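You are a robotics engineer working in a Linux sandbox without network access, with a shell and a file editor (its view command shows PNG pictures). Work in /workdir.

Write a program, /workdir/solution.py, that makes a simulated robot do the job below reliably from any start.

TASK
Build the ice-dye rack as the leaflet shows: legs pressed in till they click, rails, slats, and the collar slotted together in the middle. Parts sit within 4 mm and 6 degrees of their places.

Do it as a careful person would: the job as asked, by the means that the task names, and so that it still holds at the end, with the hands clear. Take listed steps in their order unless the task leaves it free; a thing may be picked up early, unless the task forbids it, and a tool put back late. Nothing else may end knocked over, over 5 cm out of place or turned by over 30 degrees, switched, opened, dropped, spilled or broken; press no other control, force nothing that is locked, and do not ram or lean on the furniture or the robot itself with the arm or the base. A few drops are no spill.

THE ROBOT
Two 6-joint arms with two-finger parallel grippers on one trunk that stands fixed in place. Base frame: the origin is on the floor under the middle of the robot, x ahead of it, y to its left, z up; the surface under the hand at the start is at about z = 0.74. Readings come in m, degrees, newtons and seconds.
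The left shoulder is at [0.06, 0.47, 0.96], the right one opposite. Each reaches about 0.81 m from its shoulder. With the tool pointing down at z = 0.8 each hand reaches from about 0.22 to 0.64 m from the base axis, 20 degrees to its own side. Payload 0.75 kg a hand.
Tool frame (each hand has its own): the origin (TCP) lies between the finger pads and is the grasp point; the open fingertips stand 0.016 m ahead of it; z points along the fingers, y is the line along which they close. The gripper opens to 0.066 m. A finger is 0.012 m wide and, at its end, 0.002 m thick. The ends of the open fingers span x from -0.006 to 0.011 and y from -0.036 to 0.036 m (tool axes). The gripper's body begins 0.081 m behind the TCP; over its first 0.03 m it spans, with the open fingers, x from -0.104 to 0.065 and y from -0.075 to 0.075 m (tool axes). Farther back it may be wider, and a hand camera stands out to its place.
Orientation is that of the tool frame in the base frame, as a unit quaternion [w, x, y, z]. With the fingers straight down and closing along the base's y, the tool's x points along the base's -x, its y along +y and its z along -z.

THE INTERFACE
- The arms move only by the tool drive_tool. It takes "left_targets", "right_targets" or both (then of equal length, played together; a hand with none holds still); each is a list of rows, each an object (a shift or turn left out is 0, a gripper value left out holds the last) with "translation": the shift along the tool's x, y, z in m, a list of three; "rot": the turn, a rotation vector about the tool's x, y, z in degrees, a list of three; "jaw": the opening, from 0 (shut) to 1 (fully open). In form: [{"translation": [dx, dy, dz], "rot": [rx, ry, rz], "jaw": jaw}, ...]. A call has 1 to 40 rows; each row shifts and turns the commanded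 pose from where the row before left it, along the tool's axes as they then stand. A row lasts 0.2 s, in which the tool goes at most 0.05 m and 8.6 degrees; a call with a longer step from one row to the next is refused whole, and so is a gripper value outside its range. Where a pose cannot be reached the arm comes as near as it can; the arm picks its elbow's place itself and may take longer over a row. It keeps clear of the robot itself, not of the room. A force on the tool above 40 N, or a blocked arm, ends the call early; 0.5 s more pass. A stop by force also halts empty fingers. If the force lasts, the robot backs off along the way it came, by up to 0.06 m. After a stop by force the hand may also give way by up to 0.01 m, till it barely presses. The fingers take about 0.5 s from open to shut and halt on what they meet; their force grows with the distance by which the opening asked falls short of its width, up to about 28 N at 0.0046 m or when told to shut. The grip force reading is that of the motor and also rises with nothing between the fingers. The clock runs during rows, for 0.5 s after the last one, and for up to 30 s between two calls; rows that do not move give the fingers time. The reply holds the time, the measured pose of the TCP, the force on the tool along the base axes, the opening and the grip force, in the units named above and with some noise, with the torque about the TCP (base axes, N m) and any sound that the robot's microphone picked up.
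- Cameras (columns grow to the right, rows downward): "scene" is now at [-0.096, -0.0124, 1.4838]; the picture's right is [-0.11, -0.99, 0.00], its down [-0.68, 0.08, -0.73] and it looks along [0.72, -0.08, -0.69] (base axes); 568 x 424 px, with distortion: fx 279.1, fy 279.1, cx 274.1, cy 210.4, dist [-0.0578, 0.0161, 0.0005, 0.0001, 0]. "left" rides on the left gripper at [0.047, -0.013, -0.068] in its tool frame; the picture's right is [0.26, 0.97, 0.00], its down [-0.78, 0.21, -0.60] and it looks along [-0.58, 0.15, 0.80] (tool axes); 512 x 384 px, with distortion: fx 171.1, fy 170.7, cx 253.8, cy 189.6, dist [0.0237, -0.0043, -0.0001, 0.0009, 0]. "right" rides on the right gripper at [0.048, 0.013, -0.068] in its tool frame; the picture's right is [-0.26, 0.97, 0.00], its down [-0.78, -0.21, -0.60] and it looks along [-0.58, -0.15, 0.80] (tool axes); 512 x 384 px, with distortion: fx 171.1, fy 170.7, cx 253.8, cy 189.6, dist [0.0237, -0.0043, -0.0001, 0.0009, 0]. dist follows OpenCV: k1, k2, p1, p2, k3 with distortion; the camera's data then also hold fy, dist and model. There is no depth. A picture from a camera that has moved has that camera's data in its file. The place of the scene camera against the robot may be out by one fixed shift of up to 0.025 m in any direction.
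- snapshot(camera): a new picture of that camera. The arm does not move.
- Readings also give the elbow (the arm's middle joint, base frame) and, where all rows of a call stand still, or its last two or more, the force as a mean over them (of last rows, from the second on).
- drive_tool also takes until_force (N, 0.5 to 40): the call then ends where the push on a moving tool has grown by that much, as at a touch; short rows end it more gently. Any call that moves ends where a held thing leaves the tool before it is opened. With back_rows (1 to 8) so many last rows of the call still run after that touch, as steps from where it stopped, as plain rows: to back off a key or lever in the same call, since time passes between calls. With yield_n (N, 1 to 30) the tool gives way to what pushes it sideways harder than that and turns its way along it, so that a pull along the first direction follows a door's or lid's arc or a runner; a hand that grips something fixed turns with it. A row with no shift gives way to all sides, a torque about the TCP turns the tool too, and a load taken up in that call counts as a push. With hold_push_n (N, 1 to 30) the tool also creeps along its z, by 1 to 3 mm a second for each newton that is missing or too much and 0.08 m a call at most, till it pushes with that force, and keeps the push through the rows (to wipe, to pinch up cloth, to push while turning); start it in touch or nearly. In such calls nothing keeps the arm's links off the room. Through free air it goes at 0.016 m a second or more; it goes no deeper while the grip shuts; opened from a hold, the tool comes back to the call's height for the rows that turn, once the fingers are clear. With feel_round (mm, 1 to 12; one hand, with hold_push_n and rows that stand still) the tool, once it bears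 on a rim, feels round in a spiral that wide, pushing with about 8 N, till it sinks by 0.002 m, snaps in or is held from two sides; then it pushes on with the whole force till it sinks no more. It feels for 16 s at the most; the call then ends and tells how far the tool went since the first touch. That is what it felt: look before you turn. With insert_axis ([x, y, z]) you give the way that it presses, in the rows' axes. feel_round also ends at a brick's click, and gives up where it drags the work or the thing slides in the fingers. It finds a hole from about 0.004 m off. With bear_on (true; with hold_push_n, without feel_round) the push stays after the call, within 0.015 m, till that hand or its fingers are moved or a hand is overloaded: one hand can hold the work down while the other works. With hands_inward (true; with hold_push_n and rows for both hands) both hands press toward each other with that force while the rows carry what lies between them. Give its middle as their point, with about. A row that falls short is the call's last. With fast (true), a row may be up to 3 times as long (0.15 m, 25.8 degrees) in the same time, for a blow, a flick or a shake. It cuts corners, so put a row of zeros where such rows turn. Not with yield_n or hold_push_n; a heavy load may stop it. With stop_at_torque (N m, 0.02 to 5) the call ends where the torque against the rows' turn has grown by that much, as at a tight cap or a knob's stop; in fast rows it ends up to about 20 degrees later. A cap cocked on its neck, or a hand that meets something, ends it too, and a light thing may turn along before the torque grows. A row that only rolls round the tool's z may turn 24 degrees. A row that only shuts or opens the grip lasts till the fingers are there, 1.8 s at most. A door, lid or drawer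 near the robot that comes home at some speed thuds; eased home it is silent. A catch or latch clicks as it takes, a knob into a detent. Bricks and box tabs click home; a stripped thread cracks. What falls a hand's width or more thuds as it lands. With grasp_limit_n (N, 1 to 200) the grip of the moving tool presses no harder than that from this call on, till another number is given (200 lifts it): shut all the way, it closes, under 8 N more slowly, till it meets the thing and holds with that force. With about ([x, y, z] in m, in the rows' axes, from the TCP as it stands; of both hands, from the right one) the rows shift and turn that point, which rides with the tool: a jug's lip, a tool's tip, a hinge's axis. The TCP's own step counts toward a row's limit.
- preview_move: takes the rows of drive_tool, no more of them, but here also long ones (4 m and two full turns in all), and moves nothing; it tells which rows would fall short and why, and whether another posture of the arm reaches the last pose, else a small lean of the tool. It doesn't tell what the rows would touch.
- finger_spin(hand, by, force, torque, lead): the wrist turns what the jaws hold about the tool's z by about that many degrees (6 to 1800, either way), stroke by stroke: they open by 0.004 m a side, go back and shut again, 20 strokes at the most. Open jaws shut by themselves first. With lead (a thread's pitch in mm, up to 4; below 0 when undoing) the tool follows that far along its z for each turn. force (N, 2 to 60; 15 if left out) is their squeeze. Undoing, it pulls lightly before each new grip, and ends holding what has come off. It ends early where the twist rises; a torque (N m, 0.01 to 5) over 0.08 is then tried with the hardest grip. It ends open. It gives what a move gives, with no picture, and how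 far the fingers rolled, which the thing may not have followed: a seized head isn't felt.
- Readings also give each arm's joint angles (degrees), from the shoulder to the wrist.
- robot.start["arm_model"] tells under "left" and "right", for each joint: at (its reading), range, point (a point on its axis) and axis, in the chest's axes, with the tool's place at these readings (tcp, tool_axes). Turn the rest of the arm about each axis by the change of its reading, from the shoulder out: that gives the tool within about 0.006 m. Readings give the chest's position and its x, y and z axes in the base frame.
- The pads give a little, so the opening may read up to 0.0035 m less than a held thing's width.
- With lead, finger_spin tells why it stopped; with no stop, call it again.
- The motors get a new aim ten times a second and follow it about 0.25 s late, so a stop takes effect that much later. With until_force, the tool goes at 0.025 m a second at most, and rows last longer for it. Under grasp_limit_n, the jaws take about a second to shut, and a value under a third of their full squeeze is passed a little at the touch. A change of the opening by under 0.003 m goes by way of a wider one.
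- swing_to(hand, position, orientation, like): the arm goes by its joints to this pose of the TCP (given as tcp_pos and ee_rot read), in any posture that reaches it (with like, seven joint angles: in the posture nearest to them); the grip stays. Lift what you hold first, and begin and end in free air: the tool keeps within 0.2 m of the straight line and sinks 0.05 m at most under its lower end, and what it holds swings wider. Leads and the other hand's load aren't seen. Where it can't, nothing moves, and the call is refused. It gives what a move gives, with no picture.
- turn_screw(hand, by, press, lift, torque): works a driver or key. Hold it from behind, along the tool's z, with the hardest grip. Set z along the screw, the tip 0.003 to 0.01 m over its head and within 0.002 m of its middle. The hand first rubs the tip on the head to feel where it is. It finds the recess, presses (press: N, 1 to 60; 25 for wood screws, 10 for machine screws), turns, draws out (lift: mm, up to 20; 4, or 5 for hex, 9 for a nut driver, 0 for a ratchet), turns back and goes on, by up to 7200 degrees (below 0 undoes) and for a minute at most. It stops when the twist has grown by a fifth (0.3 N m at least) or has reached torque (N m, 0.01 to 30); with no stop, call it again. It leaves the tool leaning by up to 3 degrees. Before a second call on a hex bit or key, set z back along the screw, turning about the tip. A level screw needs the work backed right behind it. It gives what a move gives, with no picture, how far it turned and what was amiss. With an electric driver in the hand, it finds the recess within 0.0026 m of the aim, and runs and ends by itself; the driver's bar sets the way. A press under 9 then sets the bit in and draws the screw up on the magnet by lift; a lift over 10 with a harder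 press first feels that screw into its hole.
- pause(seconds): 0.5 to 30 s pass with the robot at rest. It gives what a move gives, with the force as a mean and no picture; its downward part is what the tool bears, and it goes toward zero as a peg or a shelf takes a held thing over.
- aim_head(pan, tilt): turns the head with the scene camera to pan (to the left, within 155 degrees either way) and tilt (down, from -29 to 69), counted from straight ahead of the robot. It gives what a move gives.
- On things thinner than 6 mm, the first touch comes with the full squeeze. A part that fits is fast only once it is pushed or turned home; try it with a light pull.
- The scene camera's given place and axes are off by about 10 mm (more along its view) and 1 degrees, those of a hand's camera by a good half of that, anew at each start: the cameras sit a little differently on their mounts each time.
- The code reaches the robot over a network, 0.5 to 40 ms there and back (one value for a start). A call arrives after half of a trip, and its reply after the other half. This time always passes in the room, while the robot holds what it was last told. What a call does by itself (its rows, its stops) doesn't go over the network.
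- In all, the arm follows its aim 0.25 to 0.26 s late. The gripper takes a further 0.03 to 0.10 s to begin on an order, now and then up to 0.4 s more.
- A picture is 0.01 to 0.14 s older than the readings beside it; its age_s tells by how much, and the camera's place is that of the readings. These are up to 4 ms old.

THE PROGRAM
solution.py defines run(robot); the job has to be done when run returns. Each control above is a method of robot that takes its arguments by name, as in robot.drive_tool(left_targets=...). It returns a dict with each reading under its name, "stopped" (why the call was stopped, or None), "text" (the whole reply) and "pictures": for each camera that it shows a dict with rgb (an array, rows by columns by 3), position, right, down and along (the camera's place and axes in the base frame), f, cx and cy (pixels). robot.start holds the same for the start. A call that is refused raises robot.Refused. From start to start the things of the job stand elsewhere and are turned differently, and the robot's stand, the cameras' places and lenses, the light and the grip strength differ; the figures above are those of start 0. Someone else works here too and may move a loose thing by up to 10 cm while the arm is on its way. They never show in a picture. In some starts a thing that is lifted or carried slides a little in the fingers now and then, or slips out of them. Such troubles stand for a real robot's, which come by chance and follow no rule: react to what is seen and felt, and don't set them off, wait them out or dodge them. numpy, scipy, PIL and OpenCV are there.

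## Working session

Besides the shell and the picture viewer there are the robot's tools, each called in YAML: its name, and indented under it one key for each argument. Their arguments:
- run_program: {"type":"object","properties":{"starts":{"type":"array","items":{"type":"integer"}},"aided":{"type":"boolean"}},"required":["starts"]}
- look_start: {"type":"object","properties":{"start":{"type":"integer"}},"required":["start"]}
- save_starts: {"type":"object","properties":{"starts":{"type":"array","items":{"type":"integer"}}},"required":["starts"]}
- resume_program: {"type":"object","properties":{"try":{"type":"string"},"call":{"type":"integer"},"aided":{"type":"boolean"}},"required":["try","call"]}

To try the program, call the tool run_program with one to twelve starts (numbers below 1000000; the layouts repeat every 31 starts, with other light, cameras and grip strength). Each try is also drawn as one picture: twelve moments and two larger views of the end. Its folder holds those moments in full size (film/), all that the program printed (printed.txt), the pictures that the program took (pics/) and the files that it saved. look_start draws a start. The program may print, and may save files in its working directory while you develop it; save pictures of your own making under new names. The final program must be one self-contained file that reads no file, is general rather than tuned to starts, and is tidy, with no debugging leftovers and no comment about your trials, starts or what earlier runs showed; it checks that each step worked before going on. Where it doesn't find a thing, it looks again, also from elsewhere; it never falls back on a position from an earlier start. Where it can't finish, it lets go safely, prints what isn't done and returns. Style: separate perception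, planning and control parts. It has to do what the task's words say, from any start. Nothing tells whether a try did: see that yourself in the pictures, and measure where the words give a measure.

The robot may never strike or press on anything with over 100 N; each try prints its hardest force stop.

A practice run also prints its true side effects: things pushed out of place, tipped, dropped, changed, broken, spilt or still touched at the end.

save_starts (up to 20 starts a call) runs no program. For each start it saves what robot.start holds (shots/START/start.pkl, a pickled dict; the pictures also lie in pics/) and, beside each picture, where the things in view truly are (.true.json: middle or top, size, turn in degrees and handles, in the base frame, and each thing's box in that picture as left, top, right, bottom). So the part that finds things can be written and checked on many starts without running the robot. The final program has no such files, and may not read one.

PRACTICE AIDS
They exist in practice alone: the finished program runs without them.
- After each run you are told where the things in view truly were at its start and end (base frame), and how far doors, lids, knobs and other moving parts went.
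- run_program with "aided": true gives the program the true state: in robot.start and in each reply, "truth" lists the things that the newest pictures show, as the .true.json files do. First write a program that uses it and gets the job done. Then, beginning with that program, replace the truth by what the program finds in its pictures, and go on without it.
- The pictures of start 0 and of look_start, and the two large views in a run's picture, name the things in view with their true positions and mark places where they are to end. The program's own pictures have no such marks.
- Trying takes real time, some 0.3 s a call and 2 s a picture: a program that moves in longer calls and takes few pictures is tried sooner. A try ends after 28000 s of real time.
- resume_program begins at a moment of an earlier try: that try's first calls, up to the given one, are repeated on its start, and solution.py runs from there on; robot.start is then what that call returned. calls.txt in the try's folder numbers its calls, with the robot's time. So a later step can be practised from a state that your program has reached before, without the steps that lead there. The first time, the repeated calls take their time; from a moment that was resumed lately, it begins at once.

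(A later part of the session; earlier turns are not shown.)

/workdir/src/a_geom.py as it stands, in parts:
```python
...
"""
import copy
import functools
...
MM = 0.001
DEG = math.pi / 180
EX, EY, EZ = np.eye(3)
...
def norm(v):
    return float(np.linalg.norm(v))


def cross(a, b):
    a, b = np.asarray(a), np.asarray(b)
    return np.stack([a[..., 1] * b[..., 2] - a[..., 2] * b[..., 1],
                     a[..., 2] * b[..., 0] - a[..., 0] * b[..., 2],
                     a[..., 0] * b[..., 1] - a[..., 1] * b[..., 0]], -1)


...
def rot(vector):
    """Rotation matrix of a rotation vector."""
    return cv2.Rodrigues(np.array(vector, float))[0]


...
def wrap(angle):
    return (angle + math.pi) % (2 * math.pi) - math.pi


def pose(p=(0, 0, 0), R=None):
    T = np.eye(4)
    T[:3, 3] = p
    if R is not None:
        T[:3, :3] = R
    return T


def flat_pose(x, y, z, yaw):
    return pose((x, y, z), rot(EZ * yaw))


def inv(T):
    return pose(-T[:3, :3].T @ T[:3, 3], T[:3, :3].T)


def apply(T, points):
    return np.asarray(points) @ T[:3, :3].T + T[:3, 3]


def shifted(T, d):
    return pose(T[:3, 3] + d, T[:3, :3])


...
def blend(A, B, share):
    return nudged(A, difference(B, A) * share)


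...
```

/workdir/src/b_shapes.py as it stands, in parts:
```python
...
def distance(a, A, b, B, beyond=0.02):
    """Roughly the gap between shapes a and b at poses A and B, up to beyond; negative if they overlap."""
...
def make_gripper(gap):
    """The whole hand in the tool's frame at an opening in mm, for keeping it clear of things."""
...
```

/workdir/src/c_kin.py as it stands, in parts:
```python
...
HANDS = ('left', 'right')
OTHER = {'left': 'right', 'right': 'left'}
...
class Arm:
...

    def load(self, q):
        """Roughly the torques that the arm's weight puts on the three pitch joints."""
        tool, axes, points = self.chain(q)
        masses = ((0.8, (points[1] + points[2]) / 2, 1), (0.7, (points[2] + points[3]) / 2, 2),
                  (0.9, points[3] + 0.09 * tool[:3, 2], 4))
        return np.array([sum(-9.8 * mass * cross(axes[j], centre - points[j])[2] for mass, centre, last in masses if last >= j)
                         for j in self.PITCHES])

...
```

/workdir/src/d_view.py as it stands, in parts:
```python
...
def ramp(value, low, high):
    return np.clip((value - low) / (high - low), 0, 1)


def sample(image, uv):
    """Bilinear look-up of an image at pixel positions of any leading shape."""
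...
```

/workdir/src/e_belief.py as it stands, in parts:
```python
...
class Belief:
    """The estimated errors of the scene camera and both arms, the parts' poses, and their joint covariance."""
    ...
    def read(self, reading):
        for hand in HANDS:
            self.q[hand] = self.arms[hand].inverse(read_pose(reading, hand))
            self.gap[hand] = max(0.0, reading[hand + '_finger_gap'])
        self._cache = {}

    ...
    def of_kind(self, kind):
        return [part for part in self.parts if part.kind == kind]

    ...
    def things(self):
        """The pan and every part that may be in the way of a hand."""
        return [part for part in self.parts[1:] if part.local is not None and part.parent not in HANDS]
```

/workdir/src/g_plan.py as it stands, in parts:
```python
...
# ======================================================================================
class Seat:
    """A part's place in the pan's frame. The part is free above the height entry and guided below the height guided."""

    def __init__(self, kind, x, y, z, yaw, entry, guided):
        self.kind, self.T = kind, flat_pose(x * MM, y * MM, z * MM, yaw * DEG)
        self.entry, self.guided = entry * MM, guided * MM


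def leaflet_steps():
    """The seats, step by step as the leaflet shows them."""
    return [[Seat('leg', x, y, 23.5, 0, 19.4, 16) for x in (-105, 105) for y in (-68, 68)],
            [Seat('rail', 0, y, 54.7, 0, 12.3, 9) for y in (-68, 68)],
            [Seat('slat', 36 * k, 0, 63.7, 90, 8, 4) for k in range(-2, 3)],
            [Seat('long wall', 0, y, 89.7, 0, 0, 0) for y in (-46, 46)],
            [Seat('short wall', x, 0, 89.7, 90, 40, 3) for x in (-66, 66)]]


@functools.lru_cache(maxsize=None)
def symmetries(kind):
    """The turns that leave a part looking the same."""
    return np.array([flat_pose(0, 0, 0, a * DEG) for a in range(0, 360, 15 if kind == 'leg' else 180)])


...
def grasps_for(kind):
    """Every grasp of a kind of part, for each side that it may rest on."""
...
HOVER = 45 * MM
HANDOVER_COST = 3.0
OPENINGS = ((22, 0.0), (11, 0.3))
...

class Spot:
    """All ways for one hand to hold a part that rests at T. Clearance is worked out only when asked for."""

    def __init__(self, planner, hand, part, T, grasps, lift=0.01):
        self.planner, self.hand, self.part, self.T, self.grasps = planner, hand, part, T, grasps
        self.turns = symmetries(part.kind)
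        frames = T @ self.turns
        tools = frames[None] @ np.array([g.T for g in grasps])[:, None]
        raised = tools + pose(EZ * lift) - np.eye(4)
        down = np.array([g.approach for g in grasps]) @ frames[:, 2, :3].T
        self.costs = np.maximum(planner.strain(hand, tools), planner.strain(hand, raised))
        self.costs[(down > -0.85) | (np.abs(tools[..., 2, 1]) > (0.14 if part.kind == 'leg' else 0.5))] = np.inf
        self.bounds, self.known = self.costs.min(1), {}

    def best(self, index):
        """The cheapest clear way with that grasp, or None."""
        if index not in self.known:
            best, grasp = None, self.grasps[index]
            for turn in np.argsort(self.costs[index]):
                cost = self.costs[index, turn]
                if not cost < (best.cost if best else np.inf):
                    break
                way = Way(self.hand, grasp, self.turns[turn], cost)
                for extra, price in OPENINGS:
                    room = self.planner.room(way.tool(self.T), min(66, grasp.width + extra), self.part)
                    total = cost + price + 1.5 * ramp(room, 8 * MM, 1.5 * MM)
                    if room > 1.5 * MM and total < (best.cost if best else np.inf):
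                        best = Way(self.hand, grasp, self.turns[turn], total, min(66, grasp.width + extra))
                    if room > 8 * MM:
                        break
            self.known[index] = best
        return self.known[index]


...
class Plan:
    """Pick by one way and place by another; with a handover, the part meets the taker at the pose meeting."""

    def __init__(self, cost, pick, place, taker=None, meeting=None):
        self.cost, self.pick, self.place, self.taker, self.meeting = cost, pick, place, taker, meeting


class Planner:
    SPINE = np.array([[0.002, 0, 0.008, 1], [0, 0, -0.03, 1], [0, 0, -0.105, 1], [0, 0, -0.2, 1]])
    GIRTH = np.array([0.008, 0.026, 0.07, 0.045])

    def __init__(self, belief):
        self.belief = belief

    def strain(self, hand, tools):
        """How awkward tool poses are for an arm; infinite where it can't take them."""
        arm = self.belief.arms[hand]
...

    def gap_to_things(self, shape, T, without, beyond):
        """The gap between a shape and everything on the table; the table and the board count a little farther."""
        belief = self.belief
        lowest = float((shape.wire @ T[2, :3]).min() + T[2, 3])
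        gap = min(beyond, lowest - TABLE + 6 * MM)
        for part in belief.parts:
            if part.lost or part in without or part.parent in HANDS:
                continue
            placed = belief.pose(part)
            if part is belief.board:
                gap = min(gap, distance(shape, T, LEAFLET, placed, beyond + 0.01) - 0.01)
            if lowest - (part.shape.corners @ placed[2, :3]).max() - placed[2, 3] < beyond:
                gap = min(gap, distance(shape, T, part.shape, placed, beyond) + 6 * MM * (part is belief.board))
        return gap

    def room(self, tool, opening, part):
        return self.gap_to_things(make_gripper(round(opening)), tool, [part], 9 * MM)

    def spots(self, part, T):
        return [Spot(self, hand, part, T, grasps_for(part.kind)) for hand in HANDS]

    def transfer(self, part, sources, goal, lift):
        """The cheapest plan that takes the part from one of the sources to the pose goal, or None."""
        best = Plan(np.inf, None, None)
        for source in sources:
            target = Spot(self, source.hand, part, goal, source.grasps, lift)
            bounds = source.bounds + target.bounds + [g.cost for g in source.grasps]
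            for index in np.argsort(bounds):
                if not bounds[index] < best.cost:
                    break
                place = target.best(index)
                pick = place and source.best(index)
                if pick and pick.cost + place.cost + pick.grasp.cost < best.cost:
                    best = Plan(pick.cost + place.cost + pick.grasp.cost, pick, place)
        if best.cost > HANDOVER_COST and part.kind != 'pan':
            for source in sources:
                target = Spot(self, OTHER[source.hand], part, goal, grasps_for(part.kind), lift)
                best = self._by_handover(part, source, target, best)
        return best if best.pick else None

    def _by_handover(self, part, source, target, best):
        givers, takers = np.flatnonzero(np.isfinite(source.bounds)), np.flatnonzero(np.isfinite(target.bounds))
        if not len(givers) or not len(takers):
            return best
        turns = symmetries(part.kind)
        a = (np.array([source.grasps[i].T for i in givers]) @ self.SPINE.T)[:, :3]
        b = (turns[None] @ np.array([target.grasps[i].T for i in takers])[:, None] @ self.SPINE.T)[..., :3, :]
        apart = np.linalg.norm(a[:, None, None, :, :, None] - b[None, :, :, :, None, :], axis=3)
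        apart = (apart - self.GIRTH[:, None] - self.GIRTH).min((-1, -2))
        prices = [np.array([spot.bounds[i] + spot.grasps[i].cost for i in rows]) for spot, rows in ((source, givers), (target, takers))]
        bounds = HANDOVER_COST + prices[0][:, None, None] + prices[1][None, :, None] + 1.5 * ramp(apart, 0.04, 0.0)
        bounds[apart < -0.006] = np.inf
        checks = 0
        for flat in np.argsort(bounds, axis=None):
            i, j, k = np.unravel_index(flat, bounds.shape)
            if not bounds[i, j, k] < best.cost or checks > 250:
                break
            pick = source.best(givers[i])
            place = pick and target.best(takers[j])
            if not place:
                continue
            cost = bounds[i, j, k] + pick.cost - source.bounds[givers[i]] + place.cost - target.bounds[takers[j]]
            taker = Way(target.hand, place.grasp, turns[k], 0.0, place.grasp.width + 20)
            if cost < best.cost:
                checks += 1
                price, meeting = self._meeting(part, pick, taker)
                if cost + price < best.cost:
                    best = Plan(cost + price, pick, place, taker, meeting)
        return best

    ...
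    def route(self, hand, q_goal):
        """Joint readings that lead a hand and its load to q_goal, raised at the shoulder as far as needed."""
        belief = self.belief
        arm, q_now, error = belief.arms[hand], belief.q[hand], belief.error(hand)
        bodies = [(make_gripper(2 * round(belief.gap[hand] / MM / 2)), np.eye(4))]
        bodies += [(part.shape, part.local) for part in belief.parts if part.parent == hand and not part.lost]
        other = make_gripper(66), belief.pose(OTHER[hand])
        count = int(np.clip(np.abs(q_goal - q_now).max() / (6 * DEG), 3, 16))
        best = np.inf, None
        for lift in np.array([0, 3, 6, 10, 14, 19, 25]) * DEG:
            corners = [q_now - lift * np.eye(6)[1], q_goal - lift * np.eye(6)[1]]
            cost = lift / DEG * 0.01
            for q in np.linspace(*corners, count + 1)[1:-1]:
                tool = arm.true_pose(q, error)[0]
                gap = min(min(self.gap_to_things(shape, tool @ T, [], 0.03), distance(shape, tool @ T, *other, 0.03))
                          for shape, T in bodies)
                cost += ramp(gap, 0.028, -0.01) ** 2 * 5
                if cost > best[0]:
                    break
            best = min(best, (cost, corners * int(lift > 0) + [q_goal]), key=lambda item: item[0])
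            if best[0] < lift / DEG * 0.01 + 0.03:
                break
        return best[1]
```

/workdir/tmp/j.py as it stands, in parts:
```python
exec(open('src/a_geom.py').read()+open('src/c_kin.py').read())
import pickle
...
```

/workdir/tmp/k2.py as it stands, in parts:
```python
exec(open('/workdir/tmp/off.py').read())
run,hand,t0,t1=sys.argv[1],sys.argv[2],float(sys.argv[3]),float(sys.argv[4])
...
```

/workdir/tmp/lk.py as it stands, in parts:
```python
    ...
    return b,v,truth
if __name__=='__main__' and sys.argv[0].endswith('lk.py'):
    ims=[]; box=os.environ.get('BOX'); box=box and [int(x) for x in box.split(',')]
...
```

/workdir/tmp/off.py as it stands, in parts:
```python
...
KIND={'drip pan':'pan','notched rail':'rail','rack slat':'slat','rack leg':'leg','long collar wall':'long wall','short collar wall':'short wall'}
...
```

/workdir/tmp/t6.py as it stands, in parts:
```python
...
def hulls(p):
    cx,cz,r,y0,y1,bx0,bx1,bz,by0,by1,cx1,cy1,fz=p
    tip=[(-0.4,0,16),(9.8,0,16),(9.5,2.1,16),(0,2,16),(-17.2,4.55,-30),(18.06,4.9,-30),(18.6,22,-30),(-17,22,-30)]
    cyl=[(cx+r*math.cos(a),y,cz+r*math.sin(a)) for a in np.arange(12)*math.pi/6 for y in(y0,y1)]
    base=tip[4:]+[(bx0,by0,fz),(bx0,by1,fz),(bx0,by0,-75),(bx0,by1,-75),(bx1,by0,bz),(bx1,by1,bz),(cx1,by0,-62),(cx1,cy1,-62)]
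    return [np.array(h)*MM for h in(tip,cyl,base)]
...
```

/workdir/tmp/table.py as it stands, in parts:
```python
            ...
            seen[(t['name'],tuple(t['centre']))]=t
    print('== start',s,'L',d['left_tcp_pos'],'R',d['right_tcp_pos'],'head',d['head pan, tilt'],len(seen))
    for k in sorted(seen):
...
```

```bash
cd /workdir; python3 - <<'E'
def sub(f,a,b,n=1):
    s=open(f).read(); assert s.count(a)>=1,(f,a); open(f,'w').write(s.replace(a,b,n))
def between(f,a,b,new):
    s=open(f).read(); i=s.index(a); j=s.index(b,i) if b else len(s); open(f,'w').write(s[:i]+new+s[j:])
f='src/g_plan.py'
between(f,'class Seat:','@functools.lru_cache(maxsize=None)\ndef symmetries','''class Seat:
    """A place T for a part, in the frame of base: the pan, or None for the room.

    The part is free above the height entry and guided below the height guided; step counts as on the leaflet.
    """

    def __init__(self, kind, T, base=None, step=0, entry=0.0, guided=0.0):
        self.kind, self.T, self.base, self.step, self.entry, self.guided = kind, T, base, step, entry, guided


def leaflet_seats(pan):
    steps = [('leg', itertools.product((-105, 105), (-68, 68)), 29.5, 0, 13.4, 9),
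             ('rail', [(0, -68), (0, 68)], 60.7, 0, 12.3, 8),
             ('slat', [(36 * k, 0) for k in range(-2, 3)], 69.7, 90, 8, 4),
             ('long wall', [(0, -46), (0, 46)], 95.7, 0, 0, 0),
             ('short wall', [(-66, 0), (66, 0)], 95.7, 90, 40, 35)]
    return [Seat(kind, flat_pose(x * MM, y * MM, z * MM, yaw * DEG), pan, step, entry * MM, guided * MM)
            for step, (kind, places, z, yaw, entry, guided) in enumerate(steps, 2) for x, y in places]


''')
between(f,'class Spot:','    def best(self, index):\n        """The cheapest clear','''class Spot:
    """All ways for one hand to hold a part that rests at T. Clearance is worked out only when asked for.

    To pick the part the hand comes straight down; to place it, it also has to reach lift higher.
    """

    def __init__(self, planner, hand, part, T, grasps, lift=None):
        self.planner, self.hand, self.part, self.T, self.grasps = planner, hand, part, T, grasps
        self.turns = symmetries(part.kind)
        frames = T @ self.turns
        tools = frames[None] @ np.array([g.T for g in grasps])[:, None]
        raised = tools + pose(EZ * (lift or 0.01)) - np.eye(4)
        down = np.array([g.approach for g in grasps]) @ frames[:, 2, :3].T < -0.85 if lift is None else tools[..., 2, 2] < -0.58
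        self.costs = np.maximum(planner.strain(hand, tools), planner.strain(hand, raised))
        self.costs[~down | (np.abs(tools[..., 2, 1]) > (0.14 if part.kind == 'leg' else 0.5))] = np.inf
        self.bounds, self.known = self.costs.min(1), {}

''')
sub(f,'''    """Pick by one way and place by another; with a handover, the part meets the taker at the pose meeting."""

    def __init__(self, cost, pick, place, taker=None, meeting=None):
        self.cost, self.pick, self.place, self.taker, self.meeting = cost, pick, place, taker, meeting
''','''    """Pick by one way and place by another; with a handover, the part meets the taker at the pose meeting."""

    def __init__(self, cost, seat=None, pick=None, place=None, taker=None, meeting=None):
        self.cost, self.seat, self.pick, self.place, self.taker, self.meeting = cost, seat, pick, place, taker, meeting


NO_PLAN = Plan(np.inf)


def cheapest(plans):
    return min(plans, key=lambda plan: plan.cost, default=NO_PLAN)
''')
between(f,'    def gap_to_things','    def _by_handover','''    def gap_to_things(self, shape, T, without, beyond):
        """The gap between a shape and everything on the table; the table and the board count a little farther."""
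        belief = self.belief
        lowest = float((shape.wire @ T[2, :3]).min() + T[2, 3])
        board = belief.pose(belief.board)
        gap = min(beyond, lowest - TABLE + 6 * MM, distance(shape, T, LEAFLET, board, beyond + 0.01) - 0.01)
        bodies = [(belief.board.shape, board, 6 * MM), (FITTINGS, board, 3 * MM)]
        bodies += [(part.shape, belief.pose(part), 0) for part in belief.things() if part not in without]
        for other, placed, grace in bodies:
            if lowest - (other.corners @ placed[2, :3]).max() - placed[2, 3] < beyond:
                gap = min(gap, distance(shape, T, other, placed, beyond) + grace)
        return gap

    def room(self, tool, opening, part):
        return self.gap_to_things(make_gripper(round(opening)), tool, [part], 9 * MM)

    def goal(self, seat):
        return self.belief.pose(seat.base) @ seat.T

    def spots(self, part, T):
        return [Spot(self, hand, part, T, grasps_for(part.kind)) for hand in HANDS]

    def direct(self, part, sources, seat):
        """The cheapest plan in which one hand takes the part from one of the sources to the seat."""
        best = NO_PLAN
        for source in sources:
            target = Spot(self, source.hand, part, self.goal(seat), source.grasps, seat.entry + 0.008)
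            prices = np.array([g.cost + self.mishaps[part, g] for g in source.grasps])
            bounds = source.bounds + target.bounds + prices
            for index in np.argsort(bounds):
                if not bounds[index] < best.cost:
                    break
                place = target.best(index)
                pick = place and source.best(index)
                if pick and pick.cost + place.cost + prices[index] < best.cost:
                    best = Plan(pick.cost + place.cost + prices[index], seat, pick, place)
        return best

    def transfer(self, part, sources, seat):
        """As direct, or by way of the other hand."""
        best = self.direct(part, sources, seat)
        for source in sources:
            if best.cost > HANDOVER_COST:
                target = Spot(self, OTHER[source.hand], part, self.goal(seat), grasps_for(part.kind), seat.entry + 0.008)
                best = self._by_handover(part, source, target, seat, best)
        return best

    def relay(self, part, sources, seat):
        """A plan that stands the part where a new grasp takes it on to the seat; its cost is that of both moves."""
        best = NO_PLAN
        middle = np.array([0.38, self.goal(seat)[1, 3] / 2])
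        for price, place in itertools.islice(self.free_places(part, np.eye(3), middle), 14):
            if RELAY_COST + price > best.cost:
                break
            first = self.direct(part, sources, place)
            if RELAY_COST + price + first.cost < best.cost:
                first.cost += RELAY_COST + price + self.direct(part, self.spots(part, place.T), seat).cost
                best = cheapest([best, first])
        return best

    def aside(self, part, sources, near, keep_out=()):
        """A plan that sets the part down on the board close to near, upright if that can be."""
        keep_out = [apply(self.belief.pose(self.belief.pan), self.belief.pan.shape.corners), *keep_out]
        for R in RESTING[part.kind]:
            best = NO_PLAN
            for price, place in itertools.islice(self.free_places(part, R, near, keep_out), 25):
                if price > best.cost:
                    break
                plan = self.direct(part, sources, place)
                if price + plan.cost < best.cost:
                    best = Plan(price + plan.cost, place, plan.pick, plan.place)
            if best.pick:
                return best
        return NO_PLAN

    def free_places(self, part, R, near, keep_out=()):
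        """Prices and seats, cheapest first, at which the part, turned by R, rests on the board or in the pan."""
        belief, cell, origin = self.belief, 0.004, np.array([0.1, -0.8])
        board, pan = belief.pose(belief.board), belief.pose(belief.pan)

        def cover(outlines):
            mask = np.zeros((400, 200), np.uint8)
            for points in outlines:
                cv2.fillConvexPoly(mask, cv2.convexHull(np.round((points[:, :2] - origin) / cell).astype(np.int32)), 1)
            return mask

        def depth(mask, points):
            return sample(cv2.distanceTransform(mask, cv2.DIST_L2, 3), (points - origin) / cell) * cell

        outlines = [apply(board, hull) for hull in FITTINGS.hulls + LEAFLET.hulls] + [apply(pan, hull) for hull in belief.pan.shape.hulls[:-1]]
        outlines += [apply(belief.pose(p), p.shape.corners) for p in belief.things() if p not in (part, belief.pan)]
        length, width, height = np.abs(R) @ part.shape.half
        x, y, yaw = (a.ravel() for a in np.meshgrid(np.arange(0.25, 0.72, 0.012), np.arange(-0.56, 0.5, 0.012),
                                                    np.arange(0, 180, 15 if length > width else 180) * DEG))
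        centres = np.c_[x, y]
        spines = centres[:, None] + np.c_[np.cos(yaw), np.sin(yaw)][:, None] * np.linspace(-1, 1, 9)[:, None] * (length - width)
        clear = depth(1 - cover(outlines + list(keep_out)), spines).min(1) - width
        borne = depth(cover([apply(board, belief.board.shape.corners)]), spines[:, 1:-1]).min(1) > width + 0.006
        prices = 1.5 * ramp(clear, 0.035, 0.012) + 2 * np.linalg.norm(centres - near, axis=1)
        prices[~borne | (clear < 0.012)] = np.inf
        while np.isfinite(prices.min()):
            i = prices.argmin()
            in_pan = (np.abs(apply(inv(pan), (x[i], y[i], pan[2, 3]))) < belief.pan.shape.half).all()
            floor = pan[2, 3] + PAN_FLOOR if in_pan else pan[2, 3] - belief.pan.shape.half[2]
            yield prices[i], Seat(part.kind, flat_pose(x[i], y[i], floor + height, yaw[i]) @ pose(R=R))
            prices[(np.linalg.norm(centres - centres[i], axis=1) < 0.04) & (np.abs(wrap(2 * (yaw - yaw[i]))) < 70 * DEG)] = np.inf

    def in_the_way(self, T):
        """The loose parts that the pan would sweep up on its way to T."""
        belief = self.belief
        stations = [blend(belief.pose(belief.pan), T, share) for share in (0.25, 0.5, 0.75, 1)]
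        return [part for part in belief.loose()
                if min(distance(part.shape, belief.pose(part), belief.pan.shape, at) for at in stations) < 8 * MM]

    def pan_place(self, seats):
        """Where on the board the pan should stand so that the arms reach its open seats with ease."""
        belief, pan = self.belief, self.belief.pan
        now, board = belief.pose(pan), belief.pose(belief.board)
        supply = {kind: HANDS[sum(belief.pose(p)[1, 3] for p in belief.loose(kind)) < 0] for kind in COUNTS}

        def effort(T, seat):
            part, grasps = belief.of_kind(seat.kind)[0], grasps_for(seat.kind)[:7 if seat.kind == 'leg' else None]
            prices = np.array([grasp.cost for grasp in grasps])
            return min(8, *((Spot(self, hand, part, T @ seat.T, grasps, seat.entry + 0.008).bounds + prices).min()
                            + 1.2 * (hand != supply[seat.kind]) for hand in HANDS))

        best = sum(effort(now, seat) for seat in seats), now
        for shift in itertools.product(np.arange(-0.18, 0.1, 0.02), np.arange(-0.12, 0.13, 0.015), [0]):
            T = shifted(now, shift)
            on_board = (np.abs(apply(inv(board) @ T, pan.shape.corners)[:, :2]) < belief.board.shape.half[:2] + 0.008).all()
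            if on_board and T[0, 3] < 0.52 and all(distance(pan.shape, blend(now, T, share), FITTINGS, board) > least
                                                  for share, least in ((1, 6 * MM), (0.5, 0))):
                cost = DRAG_COST + 8 * norm(shift) + len(self.in_the_way(T)) * 0.7 + sum(effort(T, seat) for seat in seats)
                best = min(best, (cost, T), key=lambda item: item[0])
        return best[1]

''')
sub(f,'''    def __init__(self, belief):
        self.belief = belief

    def strain''','''    def __init__(self, belief):
        self.belief = belief
        self.mishaps = collections.Counter()

    def strain''')
sub(f,'def _by_handover(self, part, source, target, best):','def _by_handover(self, part, source, target, seat, best):')
sub(f,'best = Plan(cost + price, pick, place, taker, meeting)','best = Plan(cost + price, seat, pick, place, taker, meeting)')
sub(f,'''        prices = [np.array([spot.bounds[i] + spot.grasps[i].cost for i in rows]) for spot, rows in ((source, givers), (target, takers))]
''','''        prices = [np.array([spot.bounds[i] + spot.grasps[i].cost + self.mishaps[part, spot.grasps[i]] for i in rows])
                  for spot, rows in ((source, givers), (target, takers))]
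''')
sub(f,'HANDOVER_COST = 3.0','HANDOVER_COST, RELAY_COST, DRAG_COST = 2.0, 2.0, 1.5')
sub(f,'''            corners = [q_now - lift * np.eye(6)[1], q_goal - lift * np.eye(6)[1]]
''','''            corners = [arm.raised(q_now, lift), arm.raised(q_goal, lift)]
''')
sub(f,'raised at the shoulder as far as needed','raised on the way as far as needed')
sub('src/a_geom.py','import copy','import collections\nimport copy')
sub('src/c_kin.py','''    def load(self, q):''','''    def raised(self, q, angle):
        """The arm swung up at the shoulder; once the upper arm stands upright, at the elbow."""
        share = np.clip(q[1] + self.UPPER_LEAN - 4 * DEG, 0, angle)
        return q - np.array([0, share, angle - share, 0, 0, 0])

    def load(self, q):''')
E
cat > tmp/p1.py <<'E'
# offline planner run on true layouts
exec(open('/workdir/tmp/off.py').read())
np.set_printoptions(precision=0,suppress=True)
def truth_belief(s):
    start=pickle.load(open(f'/workdir/shots/{s}/start.pkl','rb')); b=Belief(start)
    rows=open('/workdir/tmp/table.txt').read().split('== start ')[s+1].split('\n')[1:]
    import re
    slats=[]
    for r in rows:
        m=re.match(r'\s+(.*?)\s+\[(.*?)\] yaw\s+(\S+) tilt\s+(\S+)',r)
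        if not m or m[1] not in KIND: continue
        kind=KIND[m[1]]; c=np.array(eval(m[2])); yaw=float(m[3])*DEG; tilt=float(m[4])
        R=rot(EZ*yaw)
        if kind=='leg' and tilt>45: R=R@QUARTER_Y
        elif tilt>45 and kind!='slat': R=R@QUARTER_X
        p=next(p for p in b.of_kind(kind) if p.lost); b.put(p,pose(c,R),np.zeros((6,6))); p.lost=False; p.sightings=3
        if kind=='slat' and abs(abs(yaw/DEG)-90)<0.6: slats.append(c)
    xs=[round(c[0]-0.057,3) for c in slats]; bx=min((0.45,0.5,0.55),key=lambda v:-sum(abs(x-v)<0.0015 for x in xs))
    ys=[c[1] for c in slats if abs(c[0]-0.057-bx)<0.0015]
    by=max((-0.135,-0.085,-0.035,0.015,0.065),key=lambda v:sum(any(abs(y-v-0.19-0.045*k)<0.0015 for k in range(5)) for y in ys))
    b.put(b.board,pose((bx,by,BOARD_TOP)),np.zeros((6,6))); b.board.lost=False
    return b
def lean(w): G=w.grasp.T; return math.degrees(math.asin(np.clip(cross(w.grasp.approach,G[:3,2])@G[:3,1],-1,1)))
def show(p,k): return '%s%s%s%.1f'%(k[:2],p.pick.hand[0],'>H' if p.taker else '>R' if p.seat.base is None else ':',p.cost)
if __name__=='__main__' and sys.argv[0].endswith('p1.py'):
  for s in map(int,sys.argv[1:]):
    b=truth_belief(s); pl=Planner(b); seats=leaflet_seats(b.pan); t=time.time(); out=[]
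    T=pl.pan_place(seats); now=b.pose(b.pan); block=pl.in_the_way(T) if T is not now else []
    out.append('board%s pan%s move%s'%(b.pose(b.board)[:2,3]*1000,now[:2,3]*1000,(T-now)[:2,3]*1000)); t1=time.time()-t
    for p in block:
        keep=[np.vstack([apply(X,b.pan.shape.corners) for X in (now,T)])]
        plan=pl.aside(p,pl.spots(p,b.pose(p)),b.pose(p)[:2,3],keep)
        if plan.pick: out.append('A'+show(plan,p.kind)); b.shift(p,plan.seat.T)
        else: out.append('A-FAIL-'+p.kind)
    if T is not now:
        plan=pl.direct(b.pan,pl.spots(b.pan,now),Seat('pan',T)); out.append('drag%.1f'%plan.cost); b.shift(b.pan,T)
    for step in range(2,7):
        open_=[x for x in seats if x.step==step]
        for _ in range(12):
            if not open_: break
            loose=b.loose(open_[0].kind)
            if not loose: out.append('NOPART'); break
            mid=np.mean([b.pose(p)[:3,3] for p in loose],0)
            seat=max(open_,key=lambda x:norm(pl.goal(x)[:3,3]-mid))
            src={p:pl.spots(p,b.pose(p)) for p in loose}
            plans={p:pl.direct(p,src[p],seat) for p in loose}
            if cheapest(plans.values()).cost>HANDOVER_COST: plans={p:pl.transfer(p,src[p],seat) for p in loose}
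            if cheapest(plans.values()).cost>HANDOVER_COST+2: plans={p:cheapest([plans[p],pl.relay(p,src[p],seat)]) for p in loose}
            p=min(plans,key=lambda p:plans[p].cost); plan=plans[p]
            if not plan.pick: out.append('FAIL-%s%s'%(seat.kind,[(b.pose(p)[:2,3]*1000,[np.isfinite(x.bounds).sum() for x in src[p]]) for p in loose])); open_.remove(seat); continue
            out.append(show(plan,p.kind)); b.shift(p,pl.goal(plan.seat))
            if plan.seat is seat: p.seat=seat; open_.remove(seat)
    print(s,' '.join(out),'| %.0f+%.0fs'%(t1,time.time()-t-t1),flush=True)
E
(timeout 500 python3 tmp/p1.py $(seq 0 15) > tmp/o1 2>&1 &  timeout 500 python3 tmp/p1.py $(seq 16 30) > tmp/o2 2>&1; wait); cat tmp/o1 tmp/o2
```

```text
Traceback (most recent call last):
  File "/workdir/tmp/p1.py", line 28, in <module>
    T=pl.pan_place(seats); now=b.pose(b.pan); block=pl.in_the_way(T) if T is not now else []
  File "/workdir/src/g_plan.py", line 289, in pan_place
    supply = {kind: HANDS[sum(belief.pose(p)[1, 3] for p in belief.loose(kind)) < 0] for kind in COUNTS}
                    ~~~~~^^^^^^^^^^^^^^^^^^^^^^^^^^^^^^^^^^^^^^^^^^^^^^^^^^^^^^^^^^^
TypeError: tuple indices must be integers or slices, not numpy.bool
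Traceback (most recent call last):
  File "/workdir/tmp/p1.py", line 28, in <module>
    T=pl.pan_place(seats); now=b.pose(b.pan); block=pl.in_the_way(T) if T is not now else []
  File "/workdir/src/g_plan.py", line 289, in pan_place
    supply = {kind: HANDS[sum(belief.pose(p)[1, 3] for p in belief.loose(kind)) < 0] for kind in COUNTS}
                    ~~~~~^^^^^^^^^^^^^^^^^^^^^^^^^^^^^^^^^^^^^^^^^^^^^^^^^^^^^^^^^^^
TypeError: tuple indices must be integers or slices, not numpy.bool
```

```bash
cd /workdir; sed -i "s/supply = {kind: HANDS\[sum(belief.pose(p)\[1, 3\] for p in belief.loose(kind)) < 0\] for kind in COUNTS}/supply = {kind: 'left' if sum(belief.pose(p)[1, 3] for p in belief.loose(kind)) > 0 else 'right' for kind in COUNTS}/" src/g_plan.py
(timeout 500 python3 tmp/p1.py $(seq 0 15) > tmp/o1 2>&1 &  timeout 500 python3 tmp/p1.py $(seq 16 30) > tmp/o2 2>&1; wait); cat tmp/o1 tmp/o2
```

```text
0 board[500.  15.] pan[485. -26.] move[0. 0.] lel:0.8 lel:0.1 ler:0.3 ler:0.0 ral:1.7 ral:0.2 sll>H3.1 sll:0.2 sll:2.2 sll:0.7 sll:1.1 lor:1.0 lor:0.1 shr:0.1 FAIL-short wall[(array([ 708., -293.]), [np.int64(0), np.int64(0)])] | 0+1s
1 board[ 500. -135.] pan[ 527. -135.] move[0. 0.] ler:0.8 ler:0.1 ler:0.1 ler:0.0 rar:0.8 ral:1.1 sll>H3.0 sll>H3.2 sll>H3.2 sll>H3.2 sll>H3.3 lor:0.4 lor:0.0 shr:0.5 shr:0.1 | 0+1s
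2 board[500.  65.] pan[469.  48.] move[0. 0.] ler:0.3 ler:0.0 FAIL-leg[(array([664., -68.]), [np.int64(0), np.int64(0)]), (array([ 709., -244.]), [np.int64(0), np.int64(0)])] FAIL-leg[(array([664., -68.]), [np.int64(0), np.int64(0)]), (array([ 709., -244.]), [np.int64(0), np.int64(0)])] ral:0.5 ral:0.2 sll:0.2 sll:0.5 sll:1.1 sll:1.7 sll:0.8 lor>H3.1 lor:0.4 shr:0.3 shr>R3.2 shl:1.0 | 0+2s
3 board[450. -35.] pan[477. -35.] move[-100.    0.] Alor>R1.2 Asll>R0.8 Aler>R0.5 drag1.4 ler:0.1 ler:0.4 ler:0.0 FAIL-leg[(array([ 716., -285.]), [np.int64(0), np.int64(4)])] ral:0.4 ral:0.2 sll>H2.9 sll:1.0 sll:0.6 sll:0.4 sll:0.5 lor:0.1 lor:0.1 shr:0.4 shr:0.0 | 1+1s
4 board[500.  15.] pan[551. -12.] move[-120.   30.] Asll>R1.3 Aler>R0.2 drag1.5 ler:0.3 lel:1.4 ler:0.1 ler:0.0 ral:0.4 ral:0.0 sll:1.0 sll:0.7 sll:0.4 sll:0.4 sll:0.3 lor:0.5 lor:0.2 shr:2.7 shr:0.1 | 0+1s
5 board[450. -35.] pan[464. -46.] move[0. 0.] lel:0.1 ler:1.1 ler:0.0 FAIL-leg[(array([ 658., -344.]), [np.int64(0), np.int64(0)])] ral>H3.0 ral:0.2 sll>H3.0 sll:1.7 sll:0.8 sll:0.6 sll:0.5 lor:0.3 lor:0.5 shr:1.8 shr:0.1 | 0+1s
6 board[ 500. -135.] pan[ 528. -135.] move[-80.   0.] A-FAIL-slat drag1.4 ler:0.3 ler:0.0 ler:0.0 ler:0.0 rar:0.5 ral:0.6 sll>H3.1 sll>H3.3 sll>H3.3 FAIL-slat[(array([628., 182.]), [np.int64(0), np.int64(0)]), (array([657., -71.]), [np.int64(0), np.int64(0)])] FAIL-slat[(array([628., 182.]), [np.int64(0), np.int64(0)]), (array([657., -71.]), [np.int64(0), np.int64(0)])] lor:0.1 lor:0.0 shr:0.1 FAIL-short wall[(array([ 668., -261.]), [np.int64(0), np.int64(0)])] | 0+1s
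7 board[500.  15.] pan[516.  -4.] move[-80.  15.] Aral>R0.9 Asll>R2.7 drag1.5 ler:0.3 lel:0.8 ler:0.0 ler:0.1 ral:0.4 ral:0.1 sll:1.6 sll:0.9 sll:0.9 sll:0.9 sll:0.6 lor:0.5 lor:0.1 shr:2.1 FAIL-short wall[(array([ 666., -140.]), [np.int64(0), np.int64(0)])] | 0+3s
8 board[450. -35.] pan[477. -35.] move[-100.    0.] Arar>R1.4 Asll>R0.2 drag1.4 ler:0.1 ler:0.3 ler:0.1 ler>H5.2 rar:0.2 ral:0.2 sll>H3.0 sll:1.0 sll:0.6 sll:0.4 sll:0.3 lor:0.1 lor:0.1 shr:0.4 shr:2.1 | 1+1s
9 board[ 450. -135.] pan[ 477. -135.] move[0. 0.] ler:0.3 ler:0.1 ler:0.0 ler:0.0 rar:0.3 rar:0.5 sll>H3.1 sll>H3.2 sll>H3.3 sll>H3.3 sll:2.1 lor:0.1 lor:0.1 shr:0.1 shr:0.0 | 1+1s
10 board[500.  15.] pan[439. -35.] move[0. 0.] ler:0.1 ler:0.0 ler:0.8 lel:0.9 rar:1.4 ral:0.1 sll:0.1 sll:0.6 sll:0.7 sll:2.2 sll:1.3 lor:0.3 lor:0.1 shr:0.0 shr:1.7 | 0+2s
11 board[450. -35.] pan[478. -35.] move[-100.    0.] Aler>R0.6 drag1.4 ler:0.1 ler:0.3 ler:0.0 ler:0.0 ral:0.5 ral:0.1 sll>H2.9 sll:1.0 sll:0.6 sll:0.4 sll:0.3 lor:0.1 lor:0.1 shr:0.4 FAIL-short wall[(array([ 657., -340.]), [np.int64(0), np.int64(0)])] | 1+1s
12 board[500. -35.] pan[527. -35.] move[-100.    0.] Ashr>R0.6 Asll>R1.0 drag1.5 ler:0.2 ler:0.9 ler:0.0 ler:0.4 ral:0.6 ral:0.2 sll>H2.9 sll:1.7 sll:0.8 sll:0.5 sll:0.4 lor:0.2 lor:0.1 shr:0.6 shr:0.0 | 0+1s
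13 board[450. -85.] pan[ 464. -116.] move[0. 0.] ler:0.3 ler:0.1 ler:0.0 ler:0.0 rar:0.8 ral:0.7 sll:0.6 sll>H2.9 sll:1.9 sll>H3.2 sll:2.3 lor:0.1 lor:0.1 shr:0.0 FAIL-short wall[(array([ 436., -529.]), [np.int64(0), np.int64(13)])] | 0+1s
14 board[450. -35.] pan[408. -61.] move[0. 0.] ler:0.1 ler:0.3 ler:0.0 ler:0.0 ral:1.0 ral:0.2 sll:0.5 sll:2.0 sll>H3.4 sll:2.9 sll:1.3 lor:0.2 lor:0.2 shr:0.0 shr:1.7 | 0+3s
15 board[500. -85.] pan[528. -85.] move[-100.    0.] Aler>R0.1 drag1.4 ler:0.3 ler:0.1 ler:0.0 ler:0.1 ral:1.3 ral:0.4 sll>H2.9 sll>H3.2 sll:3.0 sll:0.9 FAIL-slat[(array([670., 148.]), [np.int64(0), np.int64(0)])] lor:0.5 lor:0.0 shr:0.2 FAIL-short wall[(array([ 661., -323.]), [np.int64(0), np.int64(0)])] | 0+1s
16 board[500.  15.] pan[527.  15.] move[-100.    0.] Alor>R0.3 Asll>R1.6 drag1.6 ler:0.3 ler>R2.2 lel:0.1 ler:0.0 ler:0.3 ral:0.4 ral:0.1 sll:0.8 sll:0.7 sll:0.4 sll:0.4 sll:0.8 lor:0.4 lor:0.1 shr>H3.5 shr:0.1 | 0+2s
17 board[500.  15.] pan[527.  15.] move[-100.    0.] Aral>R1.4 Alor>R0.4 Asll>R2.0 Aler>R0.3 drag1.6 lel:0.9 ler:0.4 ler:0.1 ler:0.0 ral:0.4 ral:1.3 sll:0.7 sll:0.7 sll:0.7 sll:0.4 sll:1.2 lor:0.4 lor:0.2 shr>H3.9 shr:0.1 | 0+3s
18 board[550. -85.] pan[577. -85.] move[-100.    0.] Asll>R3.9 Aler>R0.5 drag1.5 ler:0.1 ler:0.8 ler:0.0 ler:0.1 ral:3.0 ral:0.7 sll>H2.9 sll>H3.3 sll>H3.3 sll:2.1 sll:1.1 lor:0.0 lor:0.3 shr:0.4 shr:0.0 | 0+1s
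19 board[500. -35.] pan[528. -35.] move[-100.    0.] Asll>R1.3 drag1.5 ler:0.2 ler:0.9 ler:0.7 FAIL-leg[(array([ 707., -301.]), [np.int64(0), np.int64(0)])] ral:0.7 ral:0.1 sll>H2.9 sll:1.7 sll:0.7 sll:0.5 sll:0.4 lor:0.2 lor:0.3 shr:0.7 shr:0.0 | 0+1s
20 board[450. -35.] pan[436. -68.] move[0. 0.] ler:0.0 ler:0.5 ler:0.0 FAIL-leg[(array([ 663., -360.]), [np.int64(0), np.int64(0)])] rar:1.8 ral:0.2 sll:0.2 sll:0.6 sll:0.8 sll:1.4 sll:2.9 lor:0.7 lor:0.0 shr:0.0 shr>R6.0 shr:0.6 | 1+2s
21 board[ 500. -135.] pan[ 441. -161.] move[0. 0.] ler:0.1 ler:0.1 ler:0.3 ler:0.3 rar:0.6 ral:1.2 sll:1.5 sll:1.9 sll>H3.3 sll>H3.3 sll>R3.2 slr:0.4 lor:1.3 lor:0.0 shr:0.0 shr:0.1 | 0+2s
22 board[500.  15.] pan[527.  15.] move[-100.  -15.] Alor>R1.3 Asll>R1.6 drag1.6 ler:0.3 ler:1.4 ler:0.0 ler:0.3 ral:0.4 ral:0.1 sll:1.1 sll:0.8 sll:0.5 sll:0.4 sll:0.3 lor:0.1 lor:0.4 shr:1.6 shr:0.1 | 0+2s
23 board[450.  65.] pan[450.  66.] move[0. 0.] lel:0.1 lel:0.4 ler:0.3 ler:0.0 ral:0.3 ral:1.0 sll:0.3 sll:0.5 sll:0.4 FAIL-slat[(array([507., 255.]), [np.int64(49), np.int64(0)]), (array([527., 287.]), [np.int64(49), np.int64(0)])] FAIL-slat[(array([507., 255.]), [np.int64(49), np.int64(0)]), (array([527., 287.]), [np.int64(49), np.int64(0)])] lor:1.0 lor:0.5 shr>H3.9 shr:0.8 | 0+10s
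24 board[450. -35.] pan[477. -35.] move[-100.    0.] Aral>R0.2 Alor>R0.4 Asll>R1.3 drag1.4 ler:0.1 ler:0.3 ler:0.0 ler:0.1 ral:0.4 ral:0.1 sll>H3.0 sll:1.1 sll:0.7 sll:0.7 sll:0.3 lor:0.0 lor:0.2 shr:0.5 shr:0.4 | 1+3s
25 board[450. -85.] pan[477. -85.] move[0. 0.] ler:0.8 ler:0.1 ler:0.1 ler:1.3 rar:0.4 ral:0.5 sll>H2.9 sll>H3.2 sll>H3.2 sll:2.0 sll:0.8 lor:0.3 lor:0.1 shr:0.4 shr:0.1 | 1+1s
26 board[450. -35.] pan[478. -35.] move[0. 0.] lel:0.3 lel:0.0 ler:0.0 ler:0.1 rar:1.0 rar:0.5 sll>H2.9 sll>H3.2 sll:1.2 sll:0.7 sll:0.8 lor:0.5 lor:0.1 shr:1.2 FAIL-short wall[(array([ 658., -369.]), [np.int64(0), np.int64(0)])] | 1+1s
27 board[500. -35.] pan[512. -65.] move[-40.  15.] Aler>R0.6 drag1.7 ler:1.1 ler:0.1 ler:0.3 ler:0.0 rar:1.5 ral:0.3 sll:0.3 sll:0.6 sll:0.8 sll:1.6 sll>H3.7 lor:0.4 lor:0.1 shr:0.1 shr:0.9 | 0+1s
28 board[450.  15.] pan[477.  15.] move[-100.  -15.] Asll>R3.0 Aler>R0.2 drag1.5 ler:0.3 ler:0.8 ler:0.0 ler:1.4 ral:0.5 ral:0.2 sll:0.7 sll:0.6 sll:0.4 FAIL-slat[(array([493., 253.]), [np.int64(49), np.int64(0)]), (array([507., 295.]), [np.int64(49), np.int64(0)])] FAIL-slat[(array([493., 253.]), [np.int64(49), np.int64(0)]), (array([507., 295.]), [np.int64(49), np.int64(0)])] lor:0.0 lor:0.2 shr:1.1 FAIL-short wall[(array([ 664., -284.]), [np.int64(0), np.int64(0)])] | 1+8s
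29 board[500.  15.] pan[527.  15.] move[-100.    0.] Alor>R0.1 Asll>R1.3 Aler>R0.5 Aler>R0.8 drag1.6 ler:0.3 ler>R2.2 lel:0.1 ler:0.3 ler:0.4 ral:0.4 ral:0.0 sll:0.8 sll:0.7 sll:0.4 sll:0.4 sll:0.3 lor:0.4 lor:0.2 shr>H3.4 shr:0.1 | 0+2s
30 board[450. -35.] pan[478. -35.] move[-100.    0.] Aral>R0.3 Asll>R2.7 drag1.4 ler:0.1 ler:0.4 ler:0.0 FAIL-leg[(array([ 657., -323.]), [np.int64(0), np.int64(0)])] ral:0.4 ral:0.1 sll>H2.9 sll:1.0 sll:0.6 sll:0.4 sll:0.5 lor:0.1 lor:0.1 shr:0.4 shr:0.0 | 1+3s
```

```bash
cd /workdir; sed -i "s/        R=rot(EZ\*yaw)/        R=rot(EZ*(yaw+(kind=='slat')*math.pi\/2))/" tmp/p1.py; python3 - <<'E'
import re,math
for s,blk in enumerate(open('/workdir/tmp/table.txt').read().split('== start ')[1:]):
    for r in blk.split('\n')[1:]:
        m=re.match(r'\s+(.*?)\s+\[(.*?)\] yaw\s+(\S+) tilt\s+(\S+) z (.*)',r)
        if not m: continue
        c=eval(m[2]); rr=min(math.hypot(c[0]-.06,c[1]-y) for y in(.47,-.47))
        if m[1]!='drip pan' and ((rr>0.6 and (m[1]!='rack leg' or rr>0.68)) or abs(float(m[4]))>7): print(s,m[1],c,'yaw',m[3],'tilt',m[4],'r %.3f'%rr)
E
python3 - <<'E'
import cv2,json,glob,numpy as np
ims=[]
for s in (0,2,5,6,7,11,13,15,19,20,26,28):
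    f=glob.glob(f'/workdir/shots/{s}/pics/*scene.png')[0]; t=json.load(open(f.replace('.png','.true.json')))
    t=t if isinstance(t,list) else t['things']
    b=[x['box'] for x in t if x['name']=='drip pan'][0]; cx,cy=(b[0]+b[2])//2,(b[1]+b[3])//2
    im=np.pad(cv2.imread(f),((100,100),(100,100),(0,0)))[cy+30:cy+150,cx+20:cx+250]
    im=cv2.resize(im,None,fx=2.2,fy=2.2,interpolation=cv2.INTER_CUBIC); cv2.putText(im,str(s),(5,25),0,1,(0,0,255),2); ims.append(im)
cv2.imwrite('/workdir/tmp/a.png',np.vstack([np.hstack(ims[i:i+3]) for i in range(0,12,3)]))
E
```

```text
0 short collar wall (0.708, -0.293, 0.749) yaw -76 tilt 103 r 0.672
1 rack slat (0.557, 0.055, 0.761) yaw -90 tilt 0 r 0.647
1 rack slat (0.557, 0.1, 0.761) yaw -90 tilt 0 r 0.620
2 rack leg (0.664, -0.068, 0.781) yaw 9 tilt 0 r 0.726
2 rack leg (0.709, -0.244, 0.749) yaw 87 tilt 90 r 0.687
3 rack leg (0.716, -0.285, 0.772) yaw -81 tilt 0 r 0.682
5 rack leg (0.658, -0.344, 0.749) yaw 91 tilt 90 r 0.611
6 rack slat (0.557, 0.1, 0.761) yaw -90 tilt 0 r 0.620
6 rack slat (0.628, 0.182, 0.76) yaw -92 tilt 7 r 0.637
6 rack slat (0.657, -0.071, 0.755) yaw 173 tilt 0 r 0.718
6 short collar wall (0.668, -0.261, 0.769) yaw 91 tilt 0 r 0.643
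7 short collar wall (0.666, -0.14, 0.769) yaw 93 tilt 0 r 0.690
8 rack leg (0.5, -0.481, 0.749) yaw -1 tilt 90 r 0.440
8 short collar wall (0.652, -0.278, 0.766) yaw -167 tilt 6 r 0.622
9 rack slat (0.507, 0.055, 0.761) yaw -90 tilt 0 r 0.610
10 rack leg (0.611, -0.043, 0.781) yaw 117 tilt 0 r 0.697
10 rack leg (0.651, 0.091, 0.781) yaw -54 tilt 0 r 0.702
10 rack slat (0.488, 0.446, 0.753) yaw 90 tilt 94 r 0.429
11 short collar wall (0.657, -0.34, 0.745) yaw -97 tilt 90 r 0.611
13 short collar wall (0.436, -0.529, 0.745) yaw 169 tilt 90 r 0.381
14 short collar wall (0.596, -0.19, 0.769) yaw -84 tilt 0 r 0.605
15 rack slat (0.67, 0.148, 0.756) yaw -88 tilt 6 r 0.690
15 short collar wall (0.661, -0.323, 0.769) yaw -84 tilt 0 r 0.619
16 short collar wall (0.654, -0.352, 0.769) yaw 3 tilt 0 r 0.606
17 rack slat (0.64, 0.312, 0.759) yaw -88 tilt 7 r 0.601
18 rack slat (0.607, 0.105, 0.761) yaw -90 tilt 0 r 0.658
18 rack slat (0.607, 0.15, 0.761) yaw -90 tilt 0 r 0.634
18 rack slat (0.607, 0.195, 0.761) yaw -90 tilt 0 r 0.612
19 rack leg (0.655, -0.136, 0.781) yaw -149 tilt 0 r 0.682
19 rack leg (0.707, -0.301, 0.749) yaw -90 tilt 90 r 0.669
19 rack slat (0.574, 0.363, 0.755) yaw 5 tilt 90 r 0.525
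20 rack leg (0.663, -0.36, 0.749) yaw -92 tilt 90 r 0.613
21 rack slat (0.532, 0.007, 0.755) yaw -75 tilt 0 r 0.661
21 rack slat (0.557, 0.055, 0.761) yaw -90 tilt 0 r 0.647
25 rack leg (0.494, -0.529, 0.749) yaw -177 tilt 90 r 0.438
26 short collar wall (0.658, -0.369, 0.745) yaw -91 tilt 90 r 0.606
28 rack leg (0.616, -0.015, 0.781) yaw -105 tilt 0 r 0.718
28 short collar wall (0.664, -0.284, 0.745) yaw -83 tilt 90 r 0.632
30 rack leg (0.657, -0.323, 0.749) yaw -87 tilt 90 r 0.615
```

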